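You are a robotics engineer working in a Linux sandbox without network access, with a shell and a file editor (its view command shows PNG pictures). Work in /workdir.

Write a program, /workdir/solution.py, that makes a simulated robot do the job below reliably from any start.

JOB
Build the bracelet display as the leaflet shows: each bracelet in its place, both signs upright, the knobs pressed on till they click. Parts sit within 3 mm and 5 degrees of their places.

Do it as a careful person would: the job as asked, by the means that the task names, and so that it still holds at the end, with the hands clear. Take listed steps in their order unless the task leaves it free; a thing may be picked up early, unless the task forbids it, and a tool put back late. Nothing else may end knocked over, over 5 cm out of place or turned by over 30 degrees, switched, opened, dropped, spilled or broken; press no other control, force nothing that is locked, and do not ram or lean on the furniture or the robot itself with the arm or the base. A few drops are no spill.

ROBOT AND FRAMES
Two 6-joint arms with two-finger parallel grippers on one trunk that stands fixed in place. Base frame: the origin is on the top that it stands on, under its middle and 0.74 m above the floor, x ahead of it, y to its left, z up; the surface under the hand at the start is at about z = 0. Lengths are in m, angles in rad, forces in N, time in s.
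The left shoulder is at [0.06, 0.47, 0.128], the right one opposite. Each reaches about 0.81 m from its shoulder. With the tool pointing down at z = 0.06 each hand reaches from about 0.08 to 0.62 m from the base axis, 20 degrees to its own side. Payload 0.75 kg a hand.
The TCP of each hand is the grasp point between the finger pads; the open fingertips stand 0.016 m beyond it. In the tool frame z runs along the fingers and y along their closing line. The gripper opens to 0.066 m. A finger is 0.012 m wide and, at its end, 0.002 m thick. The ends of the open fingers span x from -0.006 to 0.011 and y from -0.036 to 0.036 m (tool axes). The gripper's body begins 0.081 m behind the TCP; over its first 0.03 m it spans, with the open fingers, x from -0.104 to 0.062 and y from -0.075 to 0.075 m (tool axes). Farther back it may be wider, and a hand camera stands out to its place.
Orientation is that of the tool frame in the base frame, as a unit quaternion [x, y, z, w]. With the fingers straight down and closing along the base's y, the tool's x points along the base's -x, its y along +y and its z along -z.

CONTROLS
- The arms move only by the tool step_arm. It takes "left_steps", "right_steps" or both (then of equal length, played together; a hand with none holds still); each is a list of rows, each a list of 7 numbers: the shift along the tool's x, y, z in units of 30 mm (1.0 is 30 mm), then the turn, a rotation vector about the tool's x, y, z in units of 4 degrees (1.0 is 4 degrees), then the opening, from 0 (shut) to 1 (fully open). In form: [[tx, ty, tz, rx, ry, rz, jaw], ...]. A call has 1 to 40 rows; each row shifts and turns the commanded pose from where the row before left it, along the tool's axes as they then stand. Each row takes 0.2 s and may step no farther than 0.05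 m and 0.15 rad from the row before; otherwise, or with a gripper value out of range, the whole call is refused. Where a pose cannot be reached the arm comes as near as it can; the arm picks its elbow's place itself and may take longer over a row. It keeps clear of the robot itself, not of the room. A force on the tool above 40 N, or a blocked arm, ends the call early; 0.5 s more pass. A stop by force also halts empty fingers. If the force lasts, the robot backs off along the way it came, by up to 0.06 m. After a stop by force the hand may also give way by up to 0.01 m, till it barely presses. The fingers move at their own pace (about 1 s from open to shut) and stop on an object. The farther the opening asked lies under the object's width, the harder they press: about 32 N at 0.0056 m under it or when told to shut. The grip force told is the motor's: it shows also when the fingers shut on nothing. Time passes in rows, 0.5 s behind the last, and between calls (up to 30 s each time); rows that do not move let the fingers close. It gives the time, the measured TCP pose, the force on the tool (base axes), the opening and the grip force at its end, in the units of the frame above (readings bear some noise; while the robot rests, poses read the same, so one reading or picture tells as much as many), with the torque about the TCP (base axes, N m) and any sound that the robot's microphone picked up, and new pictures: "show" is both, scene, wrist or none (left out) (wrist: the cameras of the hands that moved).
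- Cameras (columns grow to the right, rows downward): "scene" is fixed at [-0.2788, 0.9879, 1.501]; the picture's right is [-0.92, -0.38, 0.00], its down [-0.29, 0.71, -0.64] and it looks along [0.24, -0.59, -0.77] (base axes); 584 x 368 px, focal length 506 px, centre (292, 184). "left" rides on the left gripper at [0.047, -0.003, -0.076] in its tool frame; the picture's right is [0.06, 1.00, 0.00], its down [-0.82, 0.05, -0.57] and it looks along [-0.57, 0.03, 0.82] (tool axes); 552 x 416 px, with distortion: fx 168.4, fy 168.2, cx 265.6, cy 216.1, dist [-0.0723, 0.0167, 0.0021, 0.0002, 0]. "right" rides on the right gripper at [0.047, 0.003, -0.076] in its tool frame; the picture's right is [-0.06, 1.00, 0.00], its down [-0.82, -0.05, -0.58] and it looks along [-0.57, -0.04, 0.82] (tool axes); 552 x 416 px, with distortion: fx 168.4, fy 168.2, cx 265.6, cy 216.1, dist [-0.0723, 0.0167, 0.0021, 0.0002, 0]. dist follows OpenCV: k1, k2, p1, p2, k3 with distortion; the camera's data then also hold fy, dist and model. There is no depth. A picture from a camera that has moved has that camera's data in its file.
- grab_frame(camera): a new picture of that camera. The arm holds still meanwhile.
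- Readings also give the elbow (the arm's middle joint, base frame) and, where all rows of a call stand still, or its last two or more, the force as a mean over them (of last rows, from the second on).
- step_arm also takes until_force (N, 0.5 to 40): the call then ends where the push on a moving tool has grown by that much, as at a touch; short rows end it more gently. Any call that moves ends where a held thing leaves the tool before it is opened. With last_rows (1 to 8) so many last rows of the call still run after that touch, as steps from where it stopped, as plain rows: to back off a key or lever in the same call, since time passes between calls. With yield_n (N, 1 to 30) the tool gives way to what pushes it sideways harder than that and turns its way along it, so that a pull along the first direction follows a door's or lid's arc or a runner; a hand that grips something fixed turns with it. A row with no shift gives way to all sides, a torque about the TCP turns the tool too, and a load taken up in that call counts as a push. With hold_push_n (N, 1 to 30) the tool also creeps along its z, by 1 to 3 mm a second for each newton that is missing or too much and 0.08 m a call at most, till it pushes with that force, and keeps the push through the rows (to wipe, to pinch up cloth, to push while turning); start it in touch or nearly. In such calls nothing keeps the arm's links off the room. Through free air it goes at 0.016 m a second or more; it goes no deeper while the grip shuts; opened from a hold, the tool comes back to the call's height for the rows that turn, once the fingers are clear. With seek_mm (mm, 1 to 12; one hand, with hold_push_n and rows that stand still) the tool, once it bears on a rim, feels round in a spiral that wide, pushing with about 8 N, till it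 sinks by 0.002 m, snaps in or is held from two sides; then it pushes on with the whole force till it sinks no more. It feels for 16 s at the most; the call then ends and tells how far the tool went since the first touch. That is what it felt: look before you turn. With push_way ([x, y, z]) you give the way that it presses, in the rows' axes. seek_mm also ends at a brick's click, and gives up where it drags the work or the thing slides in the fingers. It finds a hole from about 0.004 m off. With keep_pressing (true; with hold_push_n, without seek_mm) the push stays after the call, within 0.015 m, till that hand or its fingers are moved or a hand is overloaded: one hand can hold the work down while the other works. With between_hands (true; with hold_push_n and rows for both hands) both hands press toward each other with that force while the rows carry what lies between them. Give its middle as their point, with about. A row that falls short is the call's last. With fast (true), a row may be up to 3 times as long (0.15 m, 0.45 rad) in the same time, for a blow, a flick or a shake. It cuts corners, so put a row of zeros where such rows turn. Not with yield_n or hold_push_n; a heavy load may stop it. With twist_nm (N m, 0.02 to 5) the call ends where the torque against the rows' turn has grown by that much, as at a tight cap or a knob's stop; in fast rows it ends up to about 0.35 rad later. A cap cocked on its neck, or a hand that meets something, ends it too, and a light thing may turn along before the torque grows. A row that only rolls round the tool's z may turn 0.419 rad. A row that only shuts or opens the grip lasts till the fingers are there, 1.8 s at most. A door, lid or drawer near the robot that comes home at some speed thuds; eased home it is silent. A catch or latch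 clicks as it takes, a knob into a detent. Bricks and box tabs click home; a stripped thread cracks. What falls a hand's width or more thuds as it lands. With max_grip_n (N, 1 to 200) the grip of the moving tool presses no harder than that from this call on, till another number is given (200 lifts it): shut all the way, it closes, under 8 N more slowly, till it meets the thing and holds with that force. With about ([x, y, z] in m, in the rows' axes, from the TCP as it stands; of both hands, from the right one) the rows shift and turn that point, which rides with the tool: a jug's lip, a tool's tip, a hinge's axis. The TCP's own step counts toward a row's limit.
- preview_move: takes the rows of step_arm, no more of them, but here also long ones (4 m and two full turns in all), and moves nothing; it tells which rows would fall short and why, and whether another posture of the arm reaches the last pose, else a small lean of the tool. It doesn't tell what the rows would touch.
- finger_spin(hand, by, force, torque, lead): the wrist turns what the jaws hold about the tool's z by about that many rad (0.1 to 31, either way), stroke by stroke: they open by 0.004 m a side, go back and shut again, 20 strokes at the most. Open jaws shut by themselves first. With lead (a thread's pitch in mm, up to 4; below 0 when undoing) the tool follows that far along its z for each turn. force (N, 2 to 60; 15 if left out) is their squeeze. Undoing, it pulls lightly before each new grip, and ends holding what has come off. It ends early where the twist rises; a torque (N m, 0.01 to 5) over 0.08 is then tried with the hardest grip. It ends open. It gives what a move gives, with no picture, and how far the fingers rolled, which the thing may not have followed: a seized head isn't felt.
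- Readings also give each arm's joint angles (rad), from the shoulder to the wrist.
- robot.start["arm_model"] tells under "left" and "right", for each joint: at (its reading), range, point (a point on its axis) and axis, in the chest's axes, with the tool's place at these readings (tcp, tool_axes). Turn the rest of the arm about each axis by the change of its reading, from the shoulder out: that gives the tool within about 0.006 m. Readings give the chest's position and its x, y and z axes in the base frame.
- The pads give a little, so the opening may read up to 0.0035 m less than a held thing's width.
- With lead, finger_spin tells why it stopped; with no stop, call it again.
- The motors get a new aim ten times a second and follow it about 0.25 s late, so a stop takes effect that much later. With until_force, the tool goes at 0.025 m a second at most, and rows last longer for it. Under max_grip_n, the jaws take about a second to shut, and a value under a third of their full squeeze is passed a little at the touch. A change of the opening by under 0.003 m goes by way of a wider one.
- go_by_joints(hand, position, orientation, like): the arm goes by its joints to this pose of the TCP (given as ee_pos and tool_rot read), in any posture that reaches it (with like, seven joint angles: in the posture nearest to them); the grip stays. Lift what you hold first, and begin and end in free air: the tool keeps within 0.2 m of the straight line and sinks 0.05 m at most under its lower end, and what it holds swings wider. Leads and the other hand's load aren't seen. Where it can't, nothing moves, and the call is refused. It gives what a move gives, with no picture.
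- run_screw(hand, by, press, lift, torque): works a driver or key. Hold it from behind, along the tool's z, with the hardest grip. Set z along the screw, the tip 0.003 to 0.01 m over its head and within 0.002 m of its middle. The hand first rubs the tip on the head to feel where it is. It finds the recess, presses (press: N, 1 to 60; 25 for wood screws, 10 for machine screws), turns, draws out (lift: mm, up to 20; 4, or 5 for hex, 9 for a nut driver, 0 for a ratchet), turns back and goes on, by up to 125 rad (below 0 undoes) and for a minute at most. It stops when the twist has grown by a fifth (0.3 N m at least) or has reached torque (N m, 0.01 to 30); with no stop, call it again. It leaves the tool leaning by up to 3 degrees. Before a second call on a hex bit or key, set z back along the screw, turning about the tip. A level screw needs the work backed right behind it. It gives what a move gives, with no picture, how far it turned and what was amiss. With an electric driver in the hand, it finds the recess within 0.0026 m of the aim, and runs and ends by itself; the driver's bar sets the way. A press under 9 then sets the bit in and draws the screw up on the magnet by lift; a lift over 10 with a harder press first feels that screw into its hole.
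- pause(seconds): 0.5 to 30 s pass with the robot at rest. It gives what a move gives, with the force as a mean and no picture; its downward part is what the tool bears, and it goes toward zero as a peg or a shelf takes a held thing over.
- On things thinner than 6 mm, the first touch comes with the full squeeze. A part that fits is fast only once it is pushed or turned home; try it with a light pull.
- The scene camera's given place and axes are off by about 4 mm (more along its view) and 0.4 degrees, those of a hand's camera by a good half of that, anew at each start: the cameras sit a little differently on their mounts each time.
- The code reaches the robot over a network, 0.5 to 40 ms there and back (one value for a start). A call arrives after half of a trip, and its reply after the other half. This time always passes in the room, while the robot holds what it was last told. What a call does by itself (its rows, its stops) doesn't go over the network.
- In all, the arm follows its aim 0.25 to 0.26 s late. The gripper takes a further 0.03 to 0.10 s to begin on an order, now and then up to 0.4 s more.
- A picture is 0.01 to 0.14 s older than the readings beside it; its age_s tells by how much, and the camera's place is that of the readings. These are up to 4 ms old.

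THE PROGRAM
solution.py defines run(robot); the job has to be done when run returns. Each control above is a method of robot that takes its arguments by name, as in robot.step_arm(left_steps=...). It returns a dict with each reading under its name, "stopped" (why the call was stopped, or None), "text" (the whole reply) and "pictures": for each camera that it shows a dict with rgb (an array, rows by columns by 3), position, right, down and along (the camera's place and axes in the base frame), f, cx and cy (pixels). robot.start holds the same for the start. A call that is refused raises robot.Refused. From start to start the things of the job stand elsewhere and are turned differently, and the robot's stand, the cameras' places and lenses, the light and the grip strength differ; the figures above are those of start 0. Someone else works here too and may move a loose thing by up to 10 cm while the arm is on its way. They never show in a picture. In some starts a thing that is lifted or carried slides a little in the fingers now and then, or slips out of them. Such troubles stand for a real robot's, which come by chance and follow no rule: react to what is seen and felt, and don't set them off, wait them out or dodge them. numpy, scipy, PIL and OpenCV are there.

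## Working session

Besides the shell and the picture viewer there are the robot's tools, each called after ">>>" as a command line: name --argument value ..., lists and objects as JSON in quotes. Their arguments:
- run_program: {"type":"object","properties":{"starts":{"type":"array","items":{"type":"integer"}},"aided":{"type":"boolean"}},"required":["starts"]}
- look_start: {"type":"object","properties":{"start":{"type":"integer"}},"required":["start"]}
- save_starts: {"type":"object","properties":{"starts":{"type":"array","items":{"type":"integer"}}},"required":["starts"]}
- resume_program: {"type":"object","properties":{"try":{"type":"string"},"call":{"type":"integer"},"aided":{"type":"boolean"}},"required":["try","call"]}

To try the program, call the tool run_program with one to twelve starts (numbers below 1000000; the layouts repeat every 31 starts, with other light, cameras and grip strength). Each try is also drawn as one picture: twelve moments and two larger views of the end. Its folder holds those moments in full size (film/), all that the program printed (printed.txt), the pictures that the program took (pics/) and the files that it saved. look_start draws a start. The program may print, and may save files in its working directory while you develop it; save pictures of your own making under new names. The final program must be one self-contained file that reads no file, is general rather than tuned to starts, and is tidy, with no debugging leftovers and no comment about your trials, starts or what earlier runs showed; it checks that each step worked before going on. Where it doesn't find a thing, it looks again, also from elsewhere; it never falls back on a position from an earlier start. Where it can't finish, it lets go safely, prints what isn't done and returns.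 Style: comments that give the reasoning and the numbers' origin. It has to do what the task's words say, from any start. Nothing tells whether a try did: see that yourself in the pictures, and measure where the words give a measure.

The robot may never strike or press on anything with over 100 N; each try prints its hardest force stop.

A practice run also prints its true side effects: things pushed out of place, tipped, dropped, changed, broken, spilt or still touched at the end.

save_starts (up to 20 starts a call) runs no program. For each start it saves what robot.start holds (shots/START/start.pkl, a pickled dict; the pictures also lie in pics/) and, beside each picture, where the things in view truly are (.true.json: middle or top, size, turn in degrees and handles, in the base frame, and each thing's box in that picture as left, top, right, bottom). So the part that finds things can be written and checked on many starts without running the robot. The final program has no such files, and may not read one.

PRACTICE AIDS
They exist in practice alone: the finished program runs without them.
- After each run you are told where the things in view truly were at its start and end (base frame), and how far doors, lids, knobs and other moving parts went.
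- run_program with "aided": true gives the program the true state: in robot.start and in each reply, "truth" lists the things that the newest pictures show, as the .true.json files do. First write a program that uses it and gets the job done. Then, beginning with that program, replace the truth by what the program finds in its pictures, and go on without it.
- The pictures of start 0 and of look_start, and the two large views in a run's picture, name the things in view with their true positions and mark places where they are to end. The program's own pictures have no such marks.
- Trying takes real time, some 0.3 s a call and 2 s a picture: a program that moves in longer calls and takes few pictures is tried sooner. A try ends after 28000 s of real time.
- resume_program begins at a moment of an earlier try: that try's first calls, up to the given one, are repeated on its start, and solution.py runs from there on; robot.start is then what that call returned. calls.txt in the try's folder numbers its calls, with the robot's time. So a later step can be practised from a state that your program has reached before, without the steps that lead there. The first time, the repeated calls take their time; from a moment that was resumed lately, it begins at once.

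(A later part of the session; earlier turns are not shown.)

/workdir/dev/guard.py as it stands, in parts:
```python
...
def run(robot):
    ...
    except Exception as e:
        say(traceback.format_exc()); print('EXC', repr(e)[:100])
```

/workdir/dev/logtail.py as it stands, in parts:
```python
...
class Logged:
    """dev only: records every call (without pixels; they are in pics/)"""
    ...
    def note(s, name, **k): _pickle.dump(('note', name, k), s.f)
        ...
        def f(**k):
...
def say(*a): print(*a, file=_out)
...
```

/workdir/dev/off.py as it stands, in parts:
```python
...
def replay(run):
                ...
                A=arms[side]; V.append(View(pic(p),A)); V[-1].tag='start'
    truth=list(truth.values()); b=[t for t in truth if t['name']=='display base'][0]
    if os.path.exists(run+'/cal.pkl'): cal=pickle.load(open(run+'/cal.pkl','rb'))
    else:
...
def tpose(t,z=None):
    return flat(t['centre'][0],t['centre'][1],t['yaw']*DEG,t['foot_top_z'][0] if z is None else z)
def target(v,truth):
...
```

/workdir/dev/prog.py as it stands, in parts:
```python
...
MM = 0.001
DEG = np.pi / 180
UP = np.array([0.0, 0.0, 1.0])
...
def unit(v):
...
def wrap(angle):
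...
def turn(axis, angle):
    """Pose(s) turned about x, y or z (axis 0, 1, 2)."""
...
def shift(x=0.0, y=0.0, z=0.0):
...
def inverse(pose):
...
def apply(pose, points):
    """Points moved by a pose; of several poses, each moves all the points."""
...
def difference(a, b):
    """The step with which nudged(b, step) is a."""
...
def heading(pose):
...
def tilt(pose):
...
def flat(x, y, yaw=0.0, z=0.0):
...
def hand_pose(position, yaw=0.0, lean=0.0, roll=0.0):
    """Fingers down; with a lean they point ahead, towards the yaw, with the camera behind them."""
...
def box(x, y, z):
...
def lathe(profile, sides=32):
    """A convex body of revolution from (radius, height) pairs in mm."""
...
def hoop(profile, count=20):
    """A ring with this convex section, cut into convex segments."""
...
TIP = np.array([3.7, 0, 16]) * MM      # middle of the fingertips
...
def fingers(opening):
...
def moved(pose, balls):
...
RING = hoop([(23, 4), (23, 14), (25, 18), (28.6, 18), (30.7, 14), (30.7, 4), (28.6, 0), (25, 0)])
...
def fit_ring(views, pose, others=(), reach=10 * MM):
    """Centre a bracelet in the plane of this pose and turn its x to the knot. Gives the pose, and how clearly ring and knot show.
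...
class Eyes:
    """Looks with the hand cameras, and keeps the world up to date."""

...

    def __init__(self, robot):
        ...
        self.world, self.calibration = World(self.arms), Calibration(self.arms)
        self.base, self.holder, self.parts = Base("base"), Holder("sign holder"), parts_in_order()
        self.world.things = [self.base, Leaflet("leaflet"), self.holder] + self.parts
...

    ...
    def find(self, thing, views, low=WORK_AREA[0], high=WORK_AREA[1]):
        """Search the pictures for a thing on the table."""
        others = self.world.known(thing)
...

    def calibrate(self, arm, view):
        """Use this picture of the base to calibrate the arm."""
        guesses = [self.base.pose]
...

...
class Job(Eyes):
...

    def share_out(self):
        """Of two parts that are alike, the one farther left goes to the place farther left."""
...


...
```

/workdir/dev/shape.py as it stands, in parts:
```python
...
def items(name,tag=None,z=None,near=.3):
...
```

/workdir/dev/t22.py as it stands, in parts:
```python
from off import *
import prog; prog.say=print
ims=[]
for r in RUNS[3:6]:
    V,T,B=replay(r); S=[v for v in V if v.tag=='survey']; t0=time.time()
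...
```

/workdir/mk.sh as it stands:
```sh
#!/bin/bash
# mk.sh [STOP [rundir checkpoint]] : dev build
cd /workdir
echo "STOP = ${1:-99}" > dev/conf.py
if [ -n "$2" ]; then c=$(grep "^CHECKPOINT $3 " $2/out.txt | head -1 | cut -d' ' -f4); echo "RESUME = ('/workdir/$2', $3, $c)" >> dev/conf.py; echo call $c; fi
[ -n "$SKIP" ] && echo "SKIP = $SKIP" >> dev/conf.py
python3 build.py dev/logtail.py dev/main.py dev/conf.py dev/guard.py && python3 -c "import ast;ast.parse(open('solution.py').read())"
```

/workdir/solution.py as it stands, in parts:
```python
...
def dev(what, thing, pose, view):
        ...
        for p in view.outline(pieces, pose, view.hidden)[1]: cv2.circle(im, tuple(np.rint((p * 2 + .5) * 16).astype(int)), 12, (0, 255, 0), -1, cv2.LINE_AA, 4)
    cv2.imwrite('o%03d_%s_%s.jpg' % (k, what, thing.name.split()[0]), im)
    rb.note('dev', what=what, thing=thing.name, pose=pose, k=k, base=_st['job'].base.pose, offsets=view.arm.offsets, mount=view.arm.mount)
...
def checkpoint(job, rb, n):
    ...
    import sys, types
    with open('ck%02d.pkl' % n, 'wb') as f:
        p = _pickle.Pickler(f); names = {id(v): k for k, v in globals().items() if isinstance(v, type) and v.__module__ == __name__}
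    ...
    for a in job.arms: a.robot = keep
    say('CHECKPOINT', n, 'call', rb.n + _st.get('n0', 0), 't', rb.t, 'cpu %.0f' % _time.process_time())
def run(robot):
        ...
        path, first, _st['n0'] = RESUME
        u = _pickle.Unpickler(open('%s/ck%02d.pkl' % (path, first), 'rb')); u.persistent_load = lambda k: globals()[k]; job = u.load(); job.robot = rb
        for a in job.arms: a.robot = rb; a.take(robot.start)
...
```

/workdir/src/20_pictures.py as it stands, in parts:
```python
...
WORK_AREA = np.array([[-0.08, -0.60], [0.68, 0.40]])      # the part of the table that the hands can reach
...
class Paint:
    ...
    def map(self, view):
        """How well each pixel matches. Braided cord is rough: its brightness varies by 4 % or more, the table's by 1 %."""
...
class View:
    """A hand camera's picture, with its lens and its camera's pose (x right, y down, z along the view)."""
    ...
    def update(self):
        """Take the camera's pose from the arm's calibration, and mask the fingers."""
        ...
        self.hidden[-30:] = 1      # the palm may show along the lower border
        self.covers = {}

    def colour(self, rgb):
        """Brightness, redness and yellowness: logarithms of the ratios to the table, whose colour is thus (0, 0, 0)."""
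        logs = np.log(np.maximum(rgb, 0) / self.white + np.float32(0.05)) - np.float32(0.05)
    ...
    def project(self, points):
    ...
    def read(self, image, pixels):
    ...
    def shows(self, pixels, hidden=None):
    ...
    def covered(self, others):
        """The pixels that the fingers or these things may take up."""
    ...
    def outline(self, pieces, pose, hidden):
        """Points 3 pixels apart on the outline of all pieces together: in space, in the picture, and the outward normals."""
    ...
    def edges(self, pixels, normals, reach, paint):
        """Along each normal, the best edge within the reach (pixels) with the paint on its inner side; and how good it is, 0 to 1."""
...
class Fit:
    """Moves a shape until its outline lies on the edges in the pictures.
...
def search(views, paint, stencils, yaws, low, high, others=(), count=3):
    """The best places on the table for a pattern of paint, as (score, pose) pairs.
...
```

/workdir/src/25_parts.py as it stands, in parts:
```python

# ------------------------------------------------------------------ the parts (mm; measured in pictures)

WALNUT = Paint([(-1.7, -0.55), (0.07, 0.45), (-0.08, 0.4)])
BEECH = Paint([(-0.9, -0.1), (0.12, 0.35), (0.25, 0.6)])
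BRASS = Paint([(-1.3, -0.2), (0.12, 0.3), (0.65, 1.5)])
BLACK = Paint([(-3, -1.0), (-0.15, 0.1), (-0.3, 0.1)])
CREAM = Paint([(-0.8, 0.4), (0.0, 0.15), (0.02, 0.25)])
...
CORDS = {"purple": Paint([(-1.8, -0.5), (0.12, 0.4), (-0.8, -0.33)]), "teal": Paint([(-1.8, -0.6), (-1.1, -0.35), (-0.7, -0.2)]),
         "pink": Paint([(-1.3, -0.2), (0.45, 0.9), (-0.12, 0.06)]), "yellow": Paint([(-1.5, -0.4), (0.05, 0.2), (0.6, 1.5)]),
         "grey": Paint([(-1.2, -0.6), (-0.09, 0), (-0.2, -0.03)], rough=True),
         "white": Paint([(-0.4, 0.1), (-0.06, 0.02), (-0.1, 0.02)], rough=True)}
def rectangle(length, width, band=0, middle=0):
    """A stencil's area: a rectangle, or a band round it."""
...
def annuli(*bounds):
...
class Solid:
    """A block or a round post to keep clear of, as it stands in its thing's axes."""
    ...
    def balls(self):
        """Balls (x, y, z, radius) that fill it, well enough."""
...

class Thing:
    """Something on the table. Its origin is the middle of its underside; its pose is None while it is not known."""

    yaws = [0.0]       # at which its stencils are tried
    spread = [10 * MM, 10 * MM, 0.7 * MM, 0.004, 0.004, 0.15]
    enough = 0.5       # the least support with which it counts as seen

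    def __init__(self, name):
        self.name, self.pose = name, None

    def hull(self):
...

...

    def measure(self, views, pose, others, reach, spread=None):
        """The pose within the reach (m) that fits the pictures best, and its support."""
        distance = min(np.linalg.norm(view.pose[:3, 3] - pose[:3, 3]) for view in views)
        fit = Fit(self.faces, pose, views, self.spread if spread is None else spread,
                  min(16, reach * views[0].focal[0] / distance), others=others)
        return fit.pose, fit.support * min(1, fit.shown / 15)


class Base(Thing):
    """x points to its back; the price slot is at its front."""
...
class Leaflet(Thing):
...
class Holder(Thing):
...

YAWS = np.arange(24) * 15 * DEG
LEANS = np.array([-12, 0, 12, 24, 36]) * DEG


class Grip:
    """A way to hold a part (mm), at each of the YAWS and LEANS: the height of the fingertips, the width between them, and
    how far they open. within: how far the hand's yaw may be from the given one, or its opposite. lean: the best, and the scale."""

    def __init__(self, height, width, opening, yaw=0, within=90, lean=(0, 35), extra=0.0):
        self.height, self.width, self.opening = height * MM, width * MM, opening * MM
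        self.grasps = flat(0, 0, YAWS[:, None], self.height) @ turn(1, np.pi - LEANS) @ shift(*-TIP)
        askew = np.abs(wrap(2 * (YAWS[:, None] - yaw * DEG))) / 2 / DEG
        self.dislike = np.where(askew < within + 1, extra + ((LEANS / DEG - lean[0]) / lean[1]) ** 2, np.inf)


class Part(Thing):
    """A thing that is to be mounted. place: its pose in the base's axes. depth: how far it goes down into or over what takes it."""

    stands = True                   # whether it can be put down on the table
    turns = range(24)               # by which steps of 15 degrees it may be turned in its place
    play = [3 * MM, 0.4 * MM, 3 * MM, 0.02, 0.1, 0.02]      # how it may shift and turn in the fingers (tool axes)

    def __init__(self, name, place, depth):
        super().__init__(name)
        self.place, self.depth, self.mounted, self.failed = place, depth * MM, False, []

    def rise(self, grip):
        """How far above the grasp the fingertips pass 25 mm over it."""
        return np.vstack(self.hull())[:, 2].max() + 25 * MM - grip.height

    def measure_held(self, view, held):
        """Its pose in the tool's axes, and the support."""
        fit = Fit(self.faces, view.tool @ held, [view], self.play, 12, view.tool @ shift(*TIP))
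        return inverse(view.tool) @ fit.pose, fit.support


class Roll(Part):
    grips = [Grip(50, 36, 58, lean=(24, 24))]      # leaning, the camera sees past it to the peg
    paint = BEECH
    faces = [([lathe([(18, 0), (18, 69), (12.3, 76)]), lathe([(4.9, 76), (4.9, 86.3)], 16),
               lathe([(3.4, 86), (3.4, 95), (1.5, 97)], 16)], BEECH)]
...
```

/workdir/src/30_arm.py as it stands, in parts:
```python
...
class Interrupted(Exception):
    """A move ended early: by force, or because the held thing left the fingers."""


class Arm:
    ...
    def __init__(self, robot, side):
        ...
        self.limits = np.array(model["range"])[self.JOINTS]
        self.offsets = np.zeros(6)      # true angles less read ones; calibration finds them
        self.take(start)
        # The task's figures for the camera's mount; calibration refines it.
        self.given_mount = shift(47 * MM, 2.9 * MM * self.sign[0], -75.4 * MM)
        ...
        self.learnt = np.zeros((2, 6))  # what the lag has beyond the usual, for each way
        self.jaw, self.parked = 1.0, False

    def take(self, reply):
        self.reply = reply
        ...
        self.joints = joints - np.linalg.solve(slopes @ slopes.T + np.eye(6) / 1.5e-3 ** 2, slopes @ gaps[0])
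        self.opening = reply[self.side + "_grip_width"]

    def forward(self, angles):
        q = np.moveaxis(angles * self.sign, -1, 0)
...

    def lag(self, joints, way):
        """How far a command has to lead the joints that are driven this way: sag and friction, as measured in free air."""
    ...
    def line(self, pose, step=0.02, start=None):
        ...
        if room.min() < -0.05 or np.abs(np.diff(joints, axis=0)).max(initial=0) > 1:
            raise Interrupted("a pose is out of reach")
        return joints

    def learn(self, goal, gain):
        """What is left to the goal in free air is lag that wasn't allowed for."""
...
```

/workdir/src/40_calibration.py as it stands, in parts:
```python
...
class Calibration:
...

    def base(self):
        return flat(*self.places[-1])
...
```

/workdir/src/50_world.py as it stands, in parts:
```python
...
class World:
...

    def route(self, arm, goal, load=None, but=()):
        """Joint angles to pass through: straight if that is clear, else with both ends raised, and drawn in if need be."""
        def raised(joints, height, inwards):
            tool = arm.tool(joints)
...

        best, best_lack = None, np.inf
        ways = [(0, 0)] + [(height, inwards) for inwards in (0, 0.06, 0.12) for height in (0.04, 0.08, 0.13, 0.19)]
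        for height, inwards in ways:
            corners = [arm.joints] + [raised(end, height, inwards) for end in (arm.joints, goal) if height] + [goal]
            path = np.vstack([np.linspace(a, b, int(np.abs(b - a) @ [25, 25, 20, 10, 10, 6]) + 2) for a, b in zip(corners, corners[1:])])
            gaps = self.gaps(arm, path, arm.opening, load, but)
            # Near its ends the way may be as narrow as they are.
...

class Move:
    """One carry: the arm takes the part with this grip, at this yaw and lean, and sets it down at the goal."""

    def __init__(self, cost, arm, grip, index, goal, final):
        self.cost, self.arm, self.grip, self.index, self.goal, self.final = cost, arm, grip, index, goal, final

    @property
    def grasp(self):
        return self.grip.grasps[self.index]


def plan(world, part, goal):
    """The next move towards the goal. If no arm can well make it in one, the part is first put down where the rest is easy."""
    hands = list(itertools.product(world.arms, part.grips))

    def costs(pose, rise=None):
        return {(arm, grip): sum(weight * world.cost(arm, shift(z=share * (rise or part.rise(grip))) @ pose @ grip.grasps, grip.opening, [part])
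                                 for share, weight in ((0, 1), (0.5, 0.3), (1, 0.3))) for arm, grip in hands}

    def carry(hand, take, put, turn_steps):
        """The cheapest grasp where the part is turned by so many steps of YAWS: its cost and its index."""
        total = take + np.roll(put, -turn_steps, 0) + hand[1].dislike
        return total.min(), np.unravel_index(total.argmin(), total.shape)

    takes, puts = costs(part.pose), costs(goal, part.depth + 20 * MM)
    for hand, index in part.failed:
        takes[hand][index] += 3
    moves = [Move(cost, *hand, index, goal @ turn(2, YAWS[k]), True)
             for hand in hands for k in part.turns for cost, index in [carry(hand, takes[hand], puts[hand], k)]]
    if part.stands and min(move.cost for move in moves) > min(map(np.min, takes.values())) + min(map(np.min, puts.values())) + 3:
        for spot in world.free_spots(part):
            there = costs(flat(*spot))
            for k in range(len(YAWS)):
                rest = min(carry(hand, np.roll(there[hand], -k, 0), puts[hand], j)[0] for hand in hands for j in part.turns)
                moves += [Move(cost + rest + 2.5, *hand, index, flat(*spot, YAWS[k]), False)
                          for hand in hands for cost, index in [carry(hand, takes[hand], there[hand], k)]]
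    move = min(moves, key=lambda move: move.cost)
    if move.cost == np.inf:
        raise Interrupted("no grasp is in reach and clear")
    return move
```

```bash
cd /workdir && cp -r src src_v1 && python3 - <<'E'
import re
def sub(path, a, b, n=1):
    s=open(path).read()
    assert s.count(a)>=1, (path,a)
    open(path,'w').write(s.replace(a,b) if n==0 else s.replace(a,b,n))
p='src/25_parts.py'
sub(p,'''class Thing:
    """Something on the table. Its origin is the middle of its underside; its pose is None while it is not known."""

    yaws = [0.0]       # at which its stencils are tried
    spread = [10 * MM, 10 * MM, 0.7 * MM, 0.004, 0.004, 0.15]
    enough = 0.5       # the least support with which it counts as seen

    def __init__(self, name):
        self.name, self.pose = name, None
''','''# Spreads for Fit: a thing that is where it should be; one that lies flat somewhere near; one that may lie anyhow.
SNUG = [1.5 * MM, 1.5 * MM, 0.5 * MM, 0.003, 0.003, 0.02]
LEVEL = [10 * MM, 10 * MM, 0.7 * MM, 0.004, 0.004, 0.15]
LOOSE = [10 * MM] * 3 + [0.15] * 3


def plainest(fits):
    """Of fits with more and more freedom, a freer one counts only if it explains clearly more of the outline."""
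    return max(fits, key=lambda fit: fit.support - 0.07 * fits.index(fit))


class Thing:
    """Something on the table. Its origin is the middle of its underside; its pose is None while it is not known."""

    yaws = [0.0]       # at which its stencils are tried
    spread = LEVEL
    enough = 0.5       # the least support with which it counts as seen

    def __init__(self, name):
        self.name, self.pose, self.mounted = name, None, False
        self.last_seen = None      # where to begin looking for it
''')
sub(p,'''    def measure(self, views, pose, others, reach, spread=None):
        """The pose within the reach (m) that fits the pictures best, and its support."""
        distance = min(np.linalg.norm(view.pose[:3, 3] - pose[:3, 3]) for view in views)
        fit = Fit(self.faces, pose, views, self.spread if spread is None else spread,
                  min(16, reach * views[0].focal[0] / distance), others=others)
        return fit.pose, fit.support * min(1, fit.shown / 15)
''','''    def measure(self, views, pose, others, reach, spreads=None):
        """The pose within the reach (m) that fits the pictures best, and its support."""
        distance = min(np.linalg.norm(view.pose[:3, 3] - pose[:3, 3]) for view in views)
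        reach = min(16, reach * views[0].focal[0] / distance)
        fit = plainest([Fit(self.faces, pose, views, spread, reach, others=others) for spread in spreads or [self.spread]])
        return fit.pose, fit.support * min(1, fit.shown / 15)

    def lose(self):
        if self.pose is not None:
            self.pose, self.last_seen = None, self.pose[:3, 3] * [1, 1, 0]
''')
s=open(p).read()
s=s[:s.index('YAWS = np.arange')]+'''YAWS = np.arange(24) * 15 * DEG
LEANS = np.array([-12, 0, 12, 24, 36]) * DEG


class Grip:
    """A way to hold a part (mm), at each of the YAWS and LEANS: the height of the fingertips, the width between them, and
    how far they open. within: how far the hand's yaw may be from the given one, or its opposite. lean: the best, and the
    scale. back: the open fingers go down, and up again, this far behind the grasp."""

    def __init__(self, height, width, opening, yaw=0, within=90, lean=(0, 35), back=0):
        self.height, self.width, self.opening = height * MM, width * MM, opening * MM
        self.grasps, self.approaches = (flat(0, 0, YAWS[:, None], self.height) @ shift(-behind * MM) @ turn(1, np.pi - LEANS) @ shift(*-TIP)
                                        for behind in (0, back))
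        askew = np.abs(wrap(2 * (YAWS[:, None] - yaw * DEG))) / 2 / DEG
        self.dislike = np.where(askew < within + 1, ((LEANS / DEG - lean[0]) / lean[1]) ** 2, np.inf)


class Part(Thing):
    """A thing that is to be mounted. place: its pose in the base's axes. depth: how far it goes down into or over what takes it.
    catches: the heights over its place at which it may catch on the way down."""

    stands = True          # whether it can be put down on the table
    turns = range(24)      # by which steps of 15 degrees it may be turned in its place

    def __init__(self, name, place, depth, catches):
        super().__init__(name)
        self.place, self.depth, self.catches = place, depth * MM, np.array(catches) * MM
        self.failed = []      # the grasps with which something went wrong

    def rise(self, grip):
        """How far the hand rises from the grasp: till the fingertips are 25 mm over the part, and till it is off its seat."""
        return max(np.vstack(self.hull())[:, 2].max() + 25 * MM - grip.height, (self.pose[2, 3] > 15 * MM) * (self.depth + 20 * MM))

    def misplacement(self, base):
        """How far it is from its place, as a share of the task's 3 mm and 5 degrees."""
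        off, ways = inverse(base @ self.place) @ self.pose, len(self.turns)
        askew = wrap(heading(off) * ways) / ways if ways < len(YAWS) else 0
        return max(np.linalg.norm(off[:3, 3]) / (3 * MM), np.hypot(tilt(off), askew) / (5 * DEG))

    def measure_held(self, view, held):
        """Its pose in the tool's axes, and the support. It can slide and swivel between the pads, but hardly leave their plane."""
        fit = plainest([Fit(self.faces, view.tool @ held, [view], [play * MM, 0.4 * MM, play * MM, 0.01, 0.025 * play, 0.01], reach,
                            view.tool @ shift(*TIP)) for play, reach in ((0.7, 8), (4, 16))])
        return inverse(view.tool) @ fit.pose, fit.support


class Roll(Part):
    grips = [Grip(50, 36, 58, lean=(24, 24))]      # leaning, the camera sees past it to the peg
    paint = BEECH
    faces = [([lathe([(18, 0), (18, 69), (12.3, 76)]), lathe([(4.9, 76), (4.9, 86.3)], 16),
               lathe([(3.4, 86), (3.4, 95), (1.5, 97)], 16)], BEECH)]
    stencils = [(z, annuli((0, 15)), annuli((24, 36))) for z in (10, 35, 60)]
    solids = [Solid(0, 75, radius=18), Solid(0, 97, radius=5)]

    def __init__(self, peg):
        super().__init__("display roll", peg, 22, [22])


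class Bracelet(Part):
    """x points to its knot."""

    grips, turns = [Grip(5, 62, 66, within=45, back=22)], [0]      # from outside, where the open fingers barely pass; not on the knot
    stencils = [(9, annuli((24, 30)), annuli((0, 14), (40, 48)))]
    solids = [Solid(0, 18, radius=32), Solid(3, 15, radius=6, x=33)]

    def __init__(self, colour, peg, layer, knot):
        low = 18 * layer
        super().__init__(colour + " bracelet", peg @ flat(0, 0, (180 + knot) * DEG, low * MM), 97 - low, [65 - low])
        self.paint = CORDS[colour]
        self.faces = [(RING, self.paint)]

    def measure(self, views, pose, others, reach, spreads=None):
        pose, clearness, self.knot_shown = fit_ring(views, pose, others, reach)
        circle = apply(pose, lathe([(27, 9), (27, 15)], 60))
        matches = [view.read(self.paint.map(view), pixels[view.shows(pixels, view.covered(others))])
                   for view in views for pixels in [view.project(circle)]]
        return pose, clearness * np.mean(np.concatenate(matches + [[0]]))

    def measure_held(self, view, held):
        """Seen aslant, the ring hides its knot; but it can't turn between the fingers anyway."""
        pose, support = self.measure([view], view.tool @ held, (), 6 * MM)
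        return inverse(view.tool) @ pose @ turn(2, -heading(inverse(view.tool @ held) @ pose)), support


class Bar(Part):
    """x runs along it. It is held by the rails on its top, so that the fingers stay clear of whatever it lies on."""

    PLACE = flat(14 * MM, 0, np.pi / 2, 100 * MM)
    grips, turns = [Grip(12, 13, 30, within=0, lean=(0, 17))], [0, 12]
    paint = WALNUT
    faces = [([box((-82.5, 82.5), y, (0, 7.7)) for y in ((-14.1, -6), (6, 14.1))] + [box((-39, 39), (-6.7, 6.7), (7, 18.7))]
              + [box(x, (-7, 7), (0, 7.7)) for x in ((-82.5, -68), (-56, 56), (68, 82.5))]
              + [piece + [x * MM, 0, 0] for x in (-62, 62) for piece in hoop([(5.5, 0), (5.5, 7.7), (9, 7.7), (9, 0)], 10)], WALNUT)]
    stencils, yaws = [(12, rectangle(156, 22), rectangle(175, 40, 12))], np.arange(0, 180, 4) * DEG
    solids = [Solid(0, 8, 165, 28.4), Solid(0, 19, 78, 13.4)]
    spread = LOOSE

    def __init__(self):
        super().__init__("top bar", self.PLACE, 19, [19, 9])      # on the pins' tips, and on their steps

    def guesses(self, pose):
        """It may lie flat, or lean on its rest along its length or across."""
        return [pose @ shift(z=7 * MM) @ turn(0, roll * DEG) @ turn(1, pitch * DEG)
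                for roll, pitch in ((0, 0), (0, 10), (0, -10), (30, 0), (-30, 0))]


class Knob(Part):
    grips = [Grip(5, 22, 40)]
    paint = BRASS
    faces = [([lathe([(11, 0), (11, 14), (9, 18), (6.3, 21)])], BRASS)]
    stencils = [(10, annuli((0, 9)), annuli((17, 26)))]
    solids = [Solid(0, 21, radius=11)]

    def __init__(self, peg):
        super().__init__("brass knob", peg @ shift(z=88 * MM), 9, [10])
        self.clicked = False

    def misplacement(self, base):
        """Its click tells better than a picture whether it is on."""
        return 0.0 if self.clicked else np.inf


class Sign(Part):
    """It stands upright, with x along its width. Both of its sides are printed. It is held by its faces or,
    if the fingers open that far, by its edges."""

    turns, stands = [0, 12], False
    spread = [3 * MM, 3 * MM, 0.7 * MM, 0.005, 0.005, 0.05]

    def __init__(self, name, place, length, height, paint):
        super().__init__(name, place, 9, [7])
        self.paint = paint
        self.grips = [Grip(height - 18, 3, 18, within=0)] + [Grip(height - 20, length, length + 14, 90, 0)] * (length < 53)
        self.faces = [([box((-length / 2, length / 2), (-1.5, 1.5), (0, height))], paint)]
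        self.solids = [Solid(0, height, length, 3)]


def parts_in_order():
    """The leaflet's steps 2 to 8. Its knots point to the front, turned by so many degrees to the right."""
    left, right = Base.PEGS
    return [Roll(left), Roll(right), Bracelet("purple", left, 0, 25), Bracelet("teal", right, 0, -25), Bracelet("pink", left, 1, 0),
            Bracelet("yellow", right, 1, 0), Bracelet("white", left, 2, -25), Bracelet("grey", right, 2, 25), Bar(), Knob(left), Knob(right),
            Sign("price sign", flat(-44.5 * MM, 0, np.pi / 2, 22 * MM), 50, 40, CREAM),
            Sign("header sign", Bar.PLACE @ shift(z=10 * MM), 70, 50, BLACK)]
'''
open(p,'w').write(s)

p='src/30_arm.py'
sub(p,'''    """A move ended early: by force, or because the held thing left the fingers."""''','''    """A step can't go on as it was planned."""''')
sub(p,'''        self.offsets = np.zeros(6)      # true angles less read ones; calibration finds them
''','''        self.offsets = np.zeros(6)      # true angles less read ones; calibration finds them
        self.heard = []
''')
sub(p,'''        self.jaw, self.parked = 1.0, False
''','''        self.jaw, self.parked = 1.0, False
        self.part = self.held = None    # what is in the fingers, and its pose in the tool's axes
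''')
sub(p,'''        self.opening = reply[self.side + "_grip_width"]
''','''        self.opening = reply[self.side + "_grip_width"]
        self.heard += [reply["heard"]] if "heard" in reply else []
''')
sub(p,'''    def lag(self, joints, way):''','''    def raised(self, joints, height, inwards=0.0):
        """The posture with the tool that much higher; drawn in towards the shoulder as far as is asked, or needed."""
        tool = self.tool(joints)
        for back in np.arange(inwards, 0.2, 0.02):
            found, room = self.solve(shift(*(height * UP - back * unit(tool[:3, 3] - self.shoulder) * [1, 1, 0])) @ tool)
            if room > -0.05 and np.abs(found - joints).max() < 1.5:
                return found
        return joints

    def lag(self, joints, way):''')
sub(p,'''    def learn(self, goal, gain):''','''    def rise(self, height):
        """Straight up, as far as the arm reaches."""
        for step in np.diff(np.linspace(0, height, int(height / 0.04) + 2)):
            self.follow(np.linspace(self.joints, self.raised(self.joints, step), 4)[1:])

    def learn(self, goal, gain):''')

p='src/50_world.py'
s=open(p).read()
a=s.index('        def raised(joints'); b=s.index('        best, best_lack')
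s=s[:a]+s[b:]
s=s.replace("[raised(end, height","[arm.raised(end, height")
s=s.replace('''    def route(self, arm, goal, load=None, but=()):
        """Joint angles to pass through: straight if that is clear, else with both ends raised, and drawn in if need be."""
''','''    def route(self, arm, goal):
        """Joint angles to pass through: straight if that is clear, else with both ends raised, and drawn in if need be."""
        load = None if arm.part is None else moved(arm.held, np.vstack([solid.balls() for solid in arm.part.solids]))
''').replace("gaps = self.gaps(arm, path, arm.opening, load, but)","gaps = self.gaps(arm, path, arm.opening, load, [arm.part])")
s=s[:s.index('class Move:')]+'''class Move:
    """One carry: the arm takes the part with this grip, at this yaw and lean. The goal is a pose on the table
    or, for the final carry, one in the base's axes."""

    def __init__(self, cost, arm, grip, index, goal, final):
        self.cost, self.arm, self.grip, self.index, self.goal, self.final = cost, arm, grip, index, goal, final
        self.grasp, self.approach = grip.grasps[index], grip.approaches[index]


def plan(world, part, base):
    """The next move towards the part's place. If no arm can well make it in one, the part is first put down where the rest is easy."""
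    hands = list(itertools.product(world.arms, part.grips))

    def costs(pose, rise=None):
        found = {}
        for arm, grip in hands:
            up = rise or part.rise(grip)
            stops = [(1, 0, grip.grasps), (0.3, up / 2, grip.approaches), (0.15, up, grip.approaches), (0.15, up, grip.grasps)]
            allowed = np.isfinite(grip.dislike) | np.isfinite(np.roll(grip.dislike, 12, 0)) | (len(part.turns) > 2) | part.stands
            found[arm, grip] = np.full(allowed.shape, np.inf)
            found[arm, grip][allowed] = sum(weight * world.cost(arm, shift(z=z) @ pose @ poses[allowed], grip.opening, [part])
                                            for weight, z, poses in stops)
        return found

    def carry(hand, take, put, turn_steps):
        """The cheapest grasp where the part is turned by so many steps of YAWS: its cost and its index."""
        total = take + np.roll(put, -turn_steps, 0) + hand[1].dislike
        return total.min(), np.unravel_index(total.argmin(), total.shape)

    takes, puts = costs(part.pose), costs(base @ part.place, part.depth + 20 * MM)
    for hand, index in part.failed:
        takes[hand][index] += 1.5
    moves = [Move(cost, *hand, index, part.place @ turn(2, YAWS[k]), True)
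             for hand in hands for k in part.turns for cost, index in [carry(hand, takes[hand], puts[hand], k)]]
    if part.stands and min(move.cost for move in moves) > min(map(np.min, takes.values())) + min(map(np.min, puts.values())) + 3:
        for spot in world.free_spots(part):
            there = costs(flat(*spot))
            for k in range(len(YAWS)):
                rest = min(carry(hand, np.roll(there[hand], -k, 0), puts[hand], j)[0] for hand in hands for j in part.turns)
                moves += [Move(cost + rest + 2.5, *hand, index, flat(*spot, YAWS[k]), False)
                          for hand in hands for cost, index in [carry(hand, takes[hand], there[hand], k)]]
    move = min(moves, key=lambda move: move.cost)
    if move.cost == np.inf:
        raise Interrupted("no grasp is in reach and clear")
    return move
'''
s=s.replace('''            allowed = np.isfinite(grip.dislike) | np.isfinite(np.roll(grip.dislike, 12, 0)) | (len(part.turns) > 2) | part.stands
            found[arm, grip] = np.full(allowed.shape, np.inf)
            found[arm, grip][allowed] = sum(weight * world.cost(arm, shift(z=z) @ pose @ poses[allowed], grip.opening, [part])
                                            for weight, z, poses in stops)
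''','''            found[arm, grip] = sum(weight * world.cost(arm, shift(z=z) @ pose @ poses, grip.opening, [part]) for weight, z, poses in stops)
''')
open(p,'w').write(s)
E
cat > src/60_eyes.py <<'E'


# ------------------------------------------------------------------ finding the things

class Eyes:
    """Looks with the hand cameras, and keeps the world up to date."""

    SURVEY = [(0.34, 0), (0.17, 0), (0.47, 12)]      # x and lean of the hand: together they show the arm's half of the table
    ASIDE = [0, 0.07, -0.07]                         # each further survey is made from elsewhere

    def __init__(self, robot):
        self.robot = robot
        self.arms = [Arm(robot, "right"), Arm(robot, "left")]
        self.world, self.calibration = World(self.arms), Calibration(self.arms)
        self.base, self.leaflet, self.holder, self.parts = Base("base"), Leaflet("leaflet"), Holder("sign holder"), parts_in_order()
        self.world.things = [self.base, self.leaflet, self.holder] + self.parts

    def travel(self, arm, pose):
        """Through free air to the pose."""
        joints, room = arm.solve(pose)
        if room < -0.05:
            raise Interrupted("a pose is out of reach")
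        arm.parked = False
        arm.anchor()
        arm.follow(self.world.route(arm, joints), still=1)

    def clear_way(self, arm=None):
        """Every other arm goes aside, and is high enough there to be clear of all that stands on the table."""
        for other in self.arms:
            if other is not arm and not other.parked:
                self.travel(other, hand_pose([0.26, 0.45 * np.sign(other.shoulder[1]), 0.26]))
                other.parked = True

    def look_from(self, arm, pose):
        """A list with the picture from this pose; an empty one if the arm can't get there."""
        if pose is None:
            return []
        try:
            self.clear_way(arm)
            self.travel(arm, pose)
        except Interrupted:
            return []
        return [arm.look()]

    def vantage(self, arm, point, bearing, lean, spins, lowest=0.115):
        """The best pose near this one from which the camera looks at the point; angles in degrees, and the bearing counts from
        the shoulder's. The fingertips stay above the lowest height: that of the tallest loose part, wherever that may be."""
        bearing = bearing * DEG + np.arctan2(*(point - arm.shoulder)[1::-1])
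        off, spin, distance = (a.ravel() for a in np.meshgrid([0, 10, -10, 20, -20], spins, np.arange(0.10, 0.2, 0.03) + lowest))
        poses = (flat(*point[:2], bearing, point[2]) @ turn(1, np.pi - (lean + off) * DEG) @ turn(2, spin * DEG)
                 @ shift(-40 * MM, 0, 76 * MM - distance))      # the camera sits 76 mm behind the TCP, and 47 mm aside
        costs = self.world.cost(arm, poses, arm.opening, [arm.part]) + np.abs(off) / 40 + np.abs(spin - spins[0]) / 200 + 10 * (distance - lowest)
        costs[apply(poses, TIP)[:, 2] < lowest] = np.inf
        return poses[costs.argmin()] if costs.min() < 4.5 else None

    def survey(self, arm, aside):
        """Pictures of the arm's half of the table, from 0.24 m up."""
        y = (-0.29 if arm.side == "right" else 0.16) + aside
        for x, lean in self.SURVEY:
            yield from self.look_from(arm, hand_pose([x, y, 0.24], 0, lean * DEG))

    def find(self, thing, views, low=WORK_AREA[0], high=WORK_AREA[1]):
        """Search the pictures for a thing on the table."""
        others = [other for other in self.world.known(thing) if not (thing is self.base and other.mounted or
                                                                     thing is self.holder and isinstance(other, Sign))]
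        places = search(views, thing.paint, thing.stencils, thing.yaws, low, high, others) if views else []
        found = []
        for score, place in places:
            near = [view for view in views if view.shows(view.project(place[:3, 3] + 0.01 * UP))]
            near = sorted(near, key=lambda view: np.linalg.norm(view.pose[:3, 3] - place[:3, 3]))[:3]
            if near and score > max(0.3, 0.7 * places[0][0]):
                found += [(support + 0.3 * score, pose) for guess in thing.guesses(place)
                          for pose, support in [thing.measure(near, guess, others, 12 * MM)] if support > thing.enough]
        if found:
            self.locate(thing, max(found, key=lambda item: item[0])[1])
        return bool(found)

    def locate(self, thing, pose):
        """Note the thing's pose, and that of the parts which stand on it."""
        thing.pose = pose
        for part in self.parts:
            if thing is self.base and part.mounted:
                part.pose = pose @ part.place
            elif thing is self.holder and isinstance(part, Sign) and not part.mounted:
                part.pose = pose @ Holder.SLOTS[part.name]

    def look_around(self, thing, arm, lowest=0.115):
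        """Look for the thing round the spot where it was last seen; it is moved by 10 cm at most, or has fallen there."""
        spot, views = thing.last_seen, []
        for bearing, lean in ((0, 10), (60, 25), (-60, 25)):
            new = self.look_from(arm, self.vantage(arm, spot, bearing, lean, [0, 45, -45], lowest))
            views += new
            if new and len(views) > 1 and self.find(thing, views, spot[:2] - 0.15, spot[:2] + 0.15):
                return True
        return False

    def look_for(self, thing):
        """Look for a thing that isn't where it was: round that spot with either arm, then all over the table."""
        if thing.last_seen is not None:
            for arm in sorted(self.arms, key=lambda arm: np.linalg.norm(arm.shoulder - thing.last_seen)):
                if self.look_around(thing, arm):
                    return True
        return any(self.find(thing, [view for arm in self.arms for view in self.survey(arm, aside)]) for aside in self.ASIDE[::-1])

    def calibrate(self, arm, view):
        """Use this picture of the base to calibrate the arm."""
        def best(guesses):
            return max((Fit(Base.faces, guess, [view], [0.03] * 3 + [0.1] * 3, 16) for guess in guesses), key=lambda fit: fit.support)

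        fit = None if self.base.pose is None else best([self.base.pose])
        if fit is None or fit.support < 0.7:
            fit = best([guess for _, place in search([view], WALNUT, Base.stencils, Base.yaws, *WORK_AREA, count=2)
                        for guess in self.base.guesses(place)])
        if fit.support < 0.7 or fit.shown < 80:
            return False
        # An arm that isn't calibrated yet sees the base up to 4 cm off; beyond that it has been moved.
        if self.base.pose is None or np.linalg.norm((fit.pose - self.base.pose)[:2, 3]) > (0.02 if self.calibration.pictures(arm) else 0.045):
            self.calibration.places.append(np.r_[fit.pose[:2, 3], heading(fit.pose)])
        self.calibration.see_base(view, fit)
        self.base.pose = self.calibration.base()
        return True

    def begin(self):
        """Calibrate both arms, and find the things."""
        views = []
        for arm in self.arms:
            self.calibration.see_fingers(View(self.robot.start["pictures"][arm.side], arm))
        for arm in self.arms:
            for aside in self.ASIDE:
                for view in self.survey(arm, aside):
                    views.append(view)
                    if not self.calibration.pictures(arm):
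                        self.calibrate(arm, view)
                if self.base.pose is not None:
                    break
            else:
                raise Interrupted("the base is not to be found")
            if self.leaflet.pose is None:
                self.find(self.leaflet, [view.update() for view in views])
            # Postures that differ in every joint; the last three are spares.
            for bearing, lean, spin in ((30, 30, -70), (0, 20, 0), (-30, 30, 70), (0, 10, 140 * np.sign(arm.shoulder[1])), (0, 45, 0),
                                        (45, 20, 0), (-45, 20, 0), (0, 30, 45)):
                if self.calibration.pictures(arm) < 6:
                    for view in self.look_from(arm, self.vantage(arm, self.base.pose[:3, 3] + 0.02 * UP, bearing, lean, [spin], 0.12)):
                        self.calibrate(arm, view)
            if self.calibration.pictures(arm) < 3:
                raise Interrupted(f"the {arm.side} hand's camera doesn't get to see the base")
        views = [view.update() for view in views]
        for thing in sorted(self.world.things[1:], key=lambda thing: isinstance(thing, (Bracelet, Knob))):      # the large ones first
            if not isinstance(thing, Sign):
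                self.find(thing, views)
        self.world.carve(views)
E
cat > src/70_job.py <<'E'


# ------------------------------------------------------------------ the job

class Job(Eyes):
    """Mounts one part after the other."""

    ATTEMPTS = 9

    def see_base(self, views):
        """Measure the base anew, and with it the places on it: pressing a part home may have shifted it."""
        pose, support = self.base.measure(views, self.base.pose, self.world.known(self.base), 8 * MM, [[3 * MM, 3 * MM] + SNUG[2:]])
        if support > self.base.enough:
            self.locate(self.base, flat(*pose[:2, 3], heading(pose)))
        return support > self.base.enough

    def see_part(self, part, views, reach, spreads):
        """Measure a part that isn't held. Tells how far it is from where it was thought to be (m, rad)."""
        others = [other for other in self.world.known(part) if not isinstance(other, (Base, Holder))]
        pose, support = part.measure(views, part.pose, others, reach, spreads)
        if support < part.enough:
            part.lose()
            raise Interrupted("it isn't where it was")
        change, part.pose = difference(pose, part.pose), pose
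        return np.linalg.norm(change[:3]), np.linalg.norm(change[3:])

    def see_held(self, move):
        """Check that the part is still in the fingers, and measure how it sits there."""
        arm, part = move.arm, move.arm.part
        if not self.holds(move):
            raise Interrupted("it has left the fingers")
        view = arm.look()
        held, support = part.measure_held(view, arm.held)
        if support > 0.4:
            arm.held = held
        part.pose = view.tool @ arm.held
        return view

    @staticmethod
    def holds(move):
        """The pads give by up to 3.5 mm; shut on nothing, the opening reads under 0.5 mm."""
        return move.arm.part is not None and abs(move.arm.opening - move.grip.width) < 5 * MM and move.arm.opening > 0.7 * MM

    def examine(self, part, move):
        """Measure the part from two sides, ending above its grasp. False if it lies otherwise than the move was planned for."""
        arm, grip = move.arm, move.grip
        hover = shift(z=part.rise(grip)) @ part.pose @ move.approach
        seated = np.linalg.norm((self.base.pose @ part.place - part.pose)[:3, 3]) < 15 * MM
        if isinstance(part, Bracelet):      # its knot shows best from straight above
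            first = self.vantage(arm, part.pose[:3, 3], 0, 0, [0, 45, -45, 90, -90], 0.15 if seated else 0.115)
        else:
            sides = hover @ shift(0, np.array([-60, 60, -35, 35]) * MM, -30 * MM)
            costs = self.world.cost(arm, sides, grip.opening) + [0, 0, 1, 1]
            first = sides[costs.argmin()] if costs.min() < np.inf else None
        views = self.look_from(arm, first)
        if not (views and seated and isinstance(part, Bracelet)):
            self.travel(arm, hover)
            views.append(arm.look())
        if seated:
            self.see_base(views)
        shifted, turned = self.see_part(part, views, 6 * MM if seated else 12 * MM, [SNUG if seated else part.spread, LOOSE])
        part.mounted = seated and part.misplacement(self.base.pose) < 0.85      # the rest is left for the measure's error
        return shifted < 15 * MM and turned < 12 * DEG

    def pick(self, part, move):
        arm, grip = move.arm, move.grip
        rise = part.rise(grip)
        self.travel(arm, shift(z=rise) @ part.pose @ move.approach)
        arm.settle(shift(z=rise - 18 * MM) @ part.pose @ move.approach)
        # A last look tells whether it has stayed put; the grasp goes by the better measure from two sides.
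        pose = part.pose
        if part.pose[2, 3] < 15 * MM and self.see_part(part, [arm.look()], 8 * MM, [SNUG])[0] > 4 * MM:
            raise Interrupted("it has been moved")
        part.pose = part.taken_from = pose
        for stop in (move.approach, move.grasp) if isinstance(part, Bracelet) else (move.grasp,):
            arm.follow(arm.line(pose @ stop, 6 * MM))
            arm.settle(pose @ stop)
        held = inverse(arm.tool()) @ pose
        held[1, 3] -= apply(held, grip.height * UP)[1]      # the fingers centre it
        arm.grip(0)
        arm.part, arm.held = part, held
        if not self.holds(move):
            raise Interrupted("the grip is not as wide as the part")
        arm.follow(arm.line(shift(z=rise) @ pose @ move.grasp, 8 * MM))
        self.see_held(move)

    def lower(self, arm, goal, height, step=5 * MM):
        """Take the held part to this height over the goal."""
        arm.follow(arm.line(shift(z=height) @ goal @ inverse(arm.held), step))

    def steady(self, arm, goal, height):
        arm.settle(shift(z=height) @ goal @ inverse(arm.held), arm.held[:3, 3], 0.7 * MM)

    @staticmethod
    def height(arm, goal):
        return (arm.tool() @ arm.held - goal)[2, 3]

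    def pass_catch(self, arm, goal, catch):
        """Go 6 mm past a height at which the part may catch; if it stays behind, feel for the way in, in widening circles."""
        level = catch - 6 * MM
        self.lower(arm, goal, level, 3 * MM if catch > self.height(arm, goal) - 15 * MM else 8 * MM)
        angles = np.arange(1, 11) * np.pi / 5
        for radius in np.array([1.2, 2, 3, 4]) * MM:
            if self.height(arm, goal) < level + 3 * MM:
                break
            circle = goal @ shift(radius * np.cos(angles), radius * np.sin(angles), level)
            arm.follow(arm.solve(circle @ inverse(arm.held))[0])
        return self.height(arm, goal) < level + 3 * MM

    def insert(self, arm, goal):
        """Lower the held part into its place; False if it doesn't go home."""
        part = arm.part
        arm.heard.clear()
        self.steady(arm, goal, part.depth + 4 * MM)
        if not all(self.pass_catch(arm, goal, catch) for catch in part.catches):
            return False
        if isinstance(part, Bracelet):      # nothing but the hand centres it on the roll
            self.lower(arm, goal, 4 * MM, 8 * MM)
            self.steady(arm, goal, 4 * MM)
        self.lower(arm, goal, -1 * MM)
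        if isinstance(part, Knob):          # the soft arm presses with about 1 N for each mm
            for beyond in np.arange(4, 25, 4) * MM:
                if not any("snap" in sound or "click" in sound for sound in arm.heard):
                    self.lower(arm, goal, -beyond)
            part.clicked = any("snap" in sound or "click" in sound for sound in arm.heard)
            self.lower(arm, goal, 0)
            return part.clicked
        return self.height(arm, goal) < 6 * MM

    def release(self, move, goal):
        """Let go of the part, which is now at the goal, and rise clear of it."""
        arm, part = move.arm, move.arm.part
        tool = arm.tool()
        arm.part, part.pose = None, goal
        arm.grip(move.grip.opening)
        back = tool @ inverse(move.grasp) @ move.approach
        if isinstance(part, Bracelet):
            arm.follow(arm.line(shift(z=5 * MM) @ back, 6 * MM))
        arm.follow(arm.line(shift(z=part.rise(move.grip)) @ back, 10 * MM))

    def set_down(self, move, goal):
        """Put the held part down on the table, or back where it was."""
        arm = move.arm
        clear = 20 * MM + (goal[2, 3] > 5 * MM) * arm.part.depth
        self.travel(arm, shift(z=clear) @ goal @ inverse(arm.held))
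        self.see_held(move)
        self.steady(arm, goal, clear - 15 * MM)
        self.lower(arm, goal, -1 * MM)
        self.release(move, goal)

    def deliver(self, move):
        """Carry the held part to its place and fit it, with the base and the part in one picture."""
        arm, part = move.arm, move.arm.part
        searched = False
        for _ in range(4):
            self.travel(arm, shift(z=part.depth + 20 * MM) @ self.base.pose @ move.goal @ inverse(arm.held))
            if self.see_base([self.see_held(move)]) or searched:
                if self.insert(arm, self.base.pose @ move.goal):
                    part.place = move.goal
                    return self.release(move, self.base.pose @ move.goal)
                self.lower(arm, self.base.pose @ move.goal, part.depth + 20 * MM)
            else:
                self.base.last_seen = self.base.pose[:3, 3]
                searched = self.look_around(self.base, arm, 0.22)
        raise Interrupted("it doesn't go into its place")

    def recover(self, move):
        """After trouble: put back what is still held, and get the hand clear."""
        arm, part = move.arm, move.arm.part
        for _ in range(3):
            try:
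                if self.holds(move):
                    arm.rise(30 * MM)
                    self.set_down(move, part.taken_from)
                elif arm.part is not None:
                    arm.part, part.pose = None, arm.tool() @ arm.held
                    place = self.base.pose @ part.place
                    if np.linalg.norm((part.pose - place)[:2, 3]) < 15 * MM:      # it may have dropped into its place
                        part.pose = place
                    else:
                        part.lose()
                arm.grip(max(move.grip.opening, arm.opening))
                return arm.rise(max(0.14 - apply(arm.tool(), TIP)[2], 30 * MM))
            except Interrupted as trouble:
                print(f"  and then: {trouble}")

    def mount(self, part):
        """Go on until the part is seen in its place; after any trouble, begin again from how things lie then."""
        for _ in range(self.ATTEMPTS):
            if part.pose is None and not self.look_for(self.holder if isinstance(part, Sign) else part):
                raise Interrupted(f"the {part.name} is not to be found")
            move = plan(self.world, part, self.base.pose)
            try:
                self.clear_way(move.arm)
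                move.arm.grip(move.grip.opening)
                if self.examine(part, move) and not part.mounted:
                    self.pick(part, move)
                    if move.final:
                        self.deliver(move)
                        self.examine(part, move)
                    else:
                        self.set_down(move, move.goal)
            except Interrupted as trouble:
                print(f"{part.name}: {trouble}")
                if part.pose is not None:
                    part.failed.append(((move.arm, move.grip), move.index))
                self.recover(move)
            if part.mounted:
                return
        raise Interrupted(f"the {part.name} won't go into its place")

    def share_out(self):
        """Of two parts that are alike, the one farther left goes to the place farther left."""
        for a, b in itertools.combinations(self.parts, 2):
            if a.name == b.name and a.pose is not None and b.pose is not None:
                if (a.pose[1, 3] > b.pose[1, 3]) != ((self.base.pose @ a.place)[1, 3] > (self.base.pose @ b.place)[1, 3]):
                    a.pose, b.pose = b.pose, a.pose


def run(robot):
    job = Job(robot)
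    try:
        job.begin()
        job.share_out()
        for part in job.parts:
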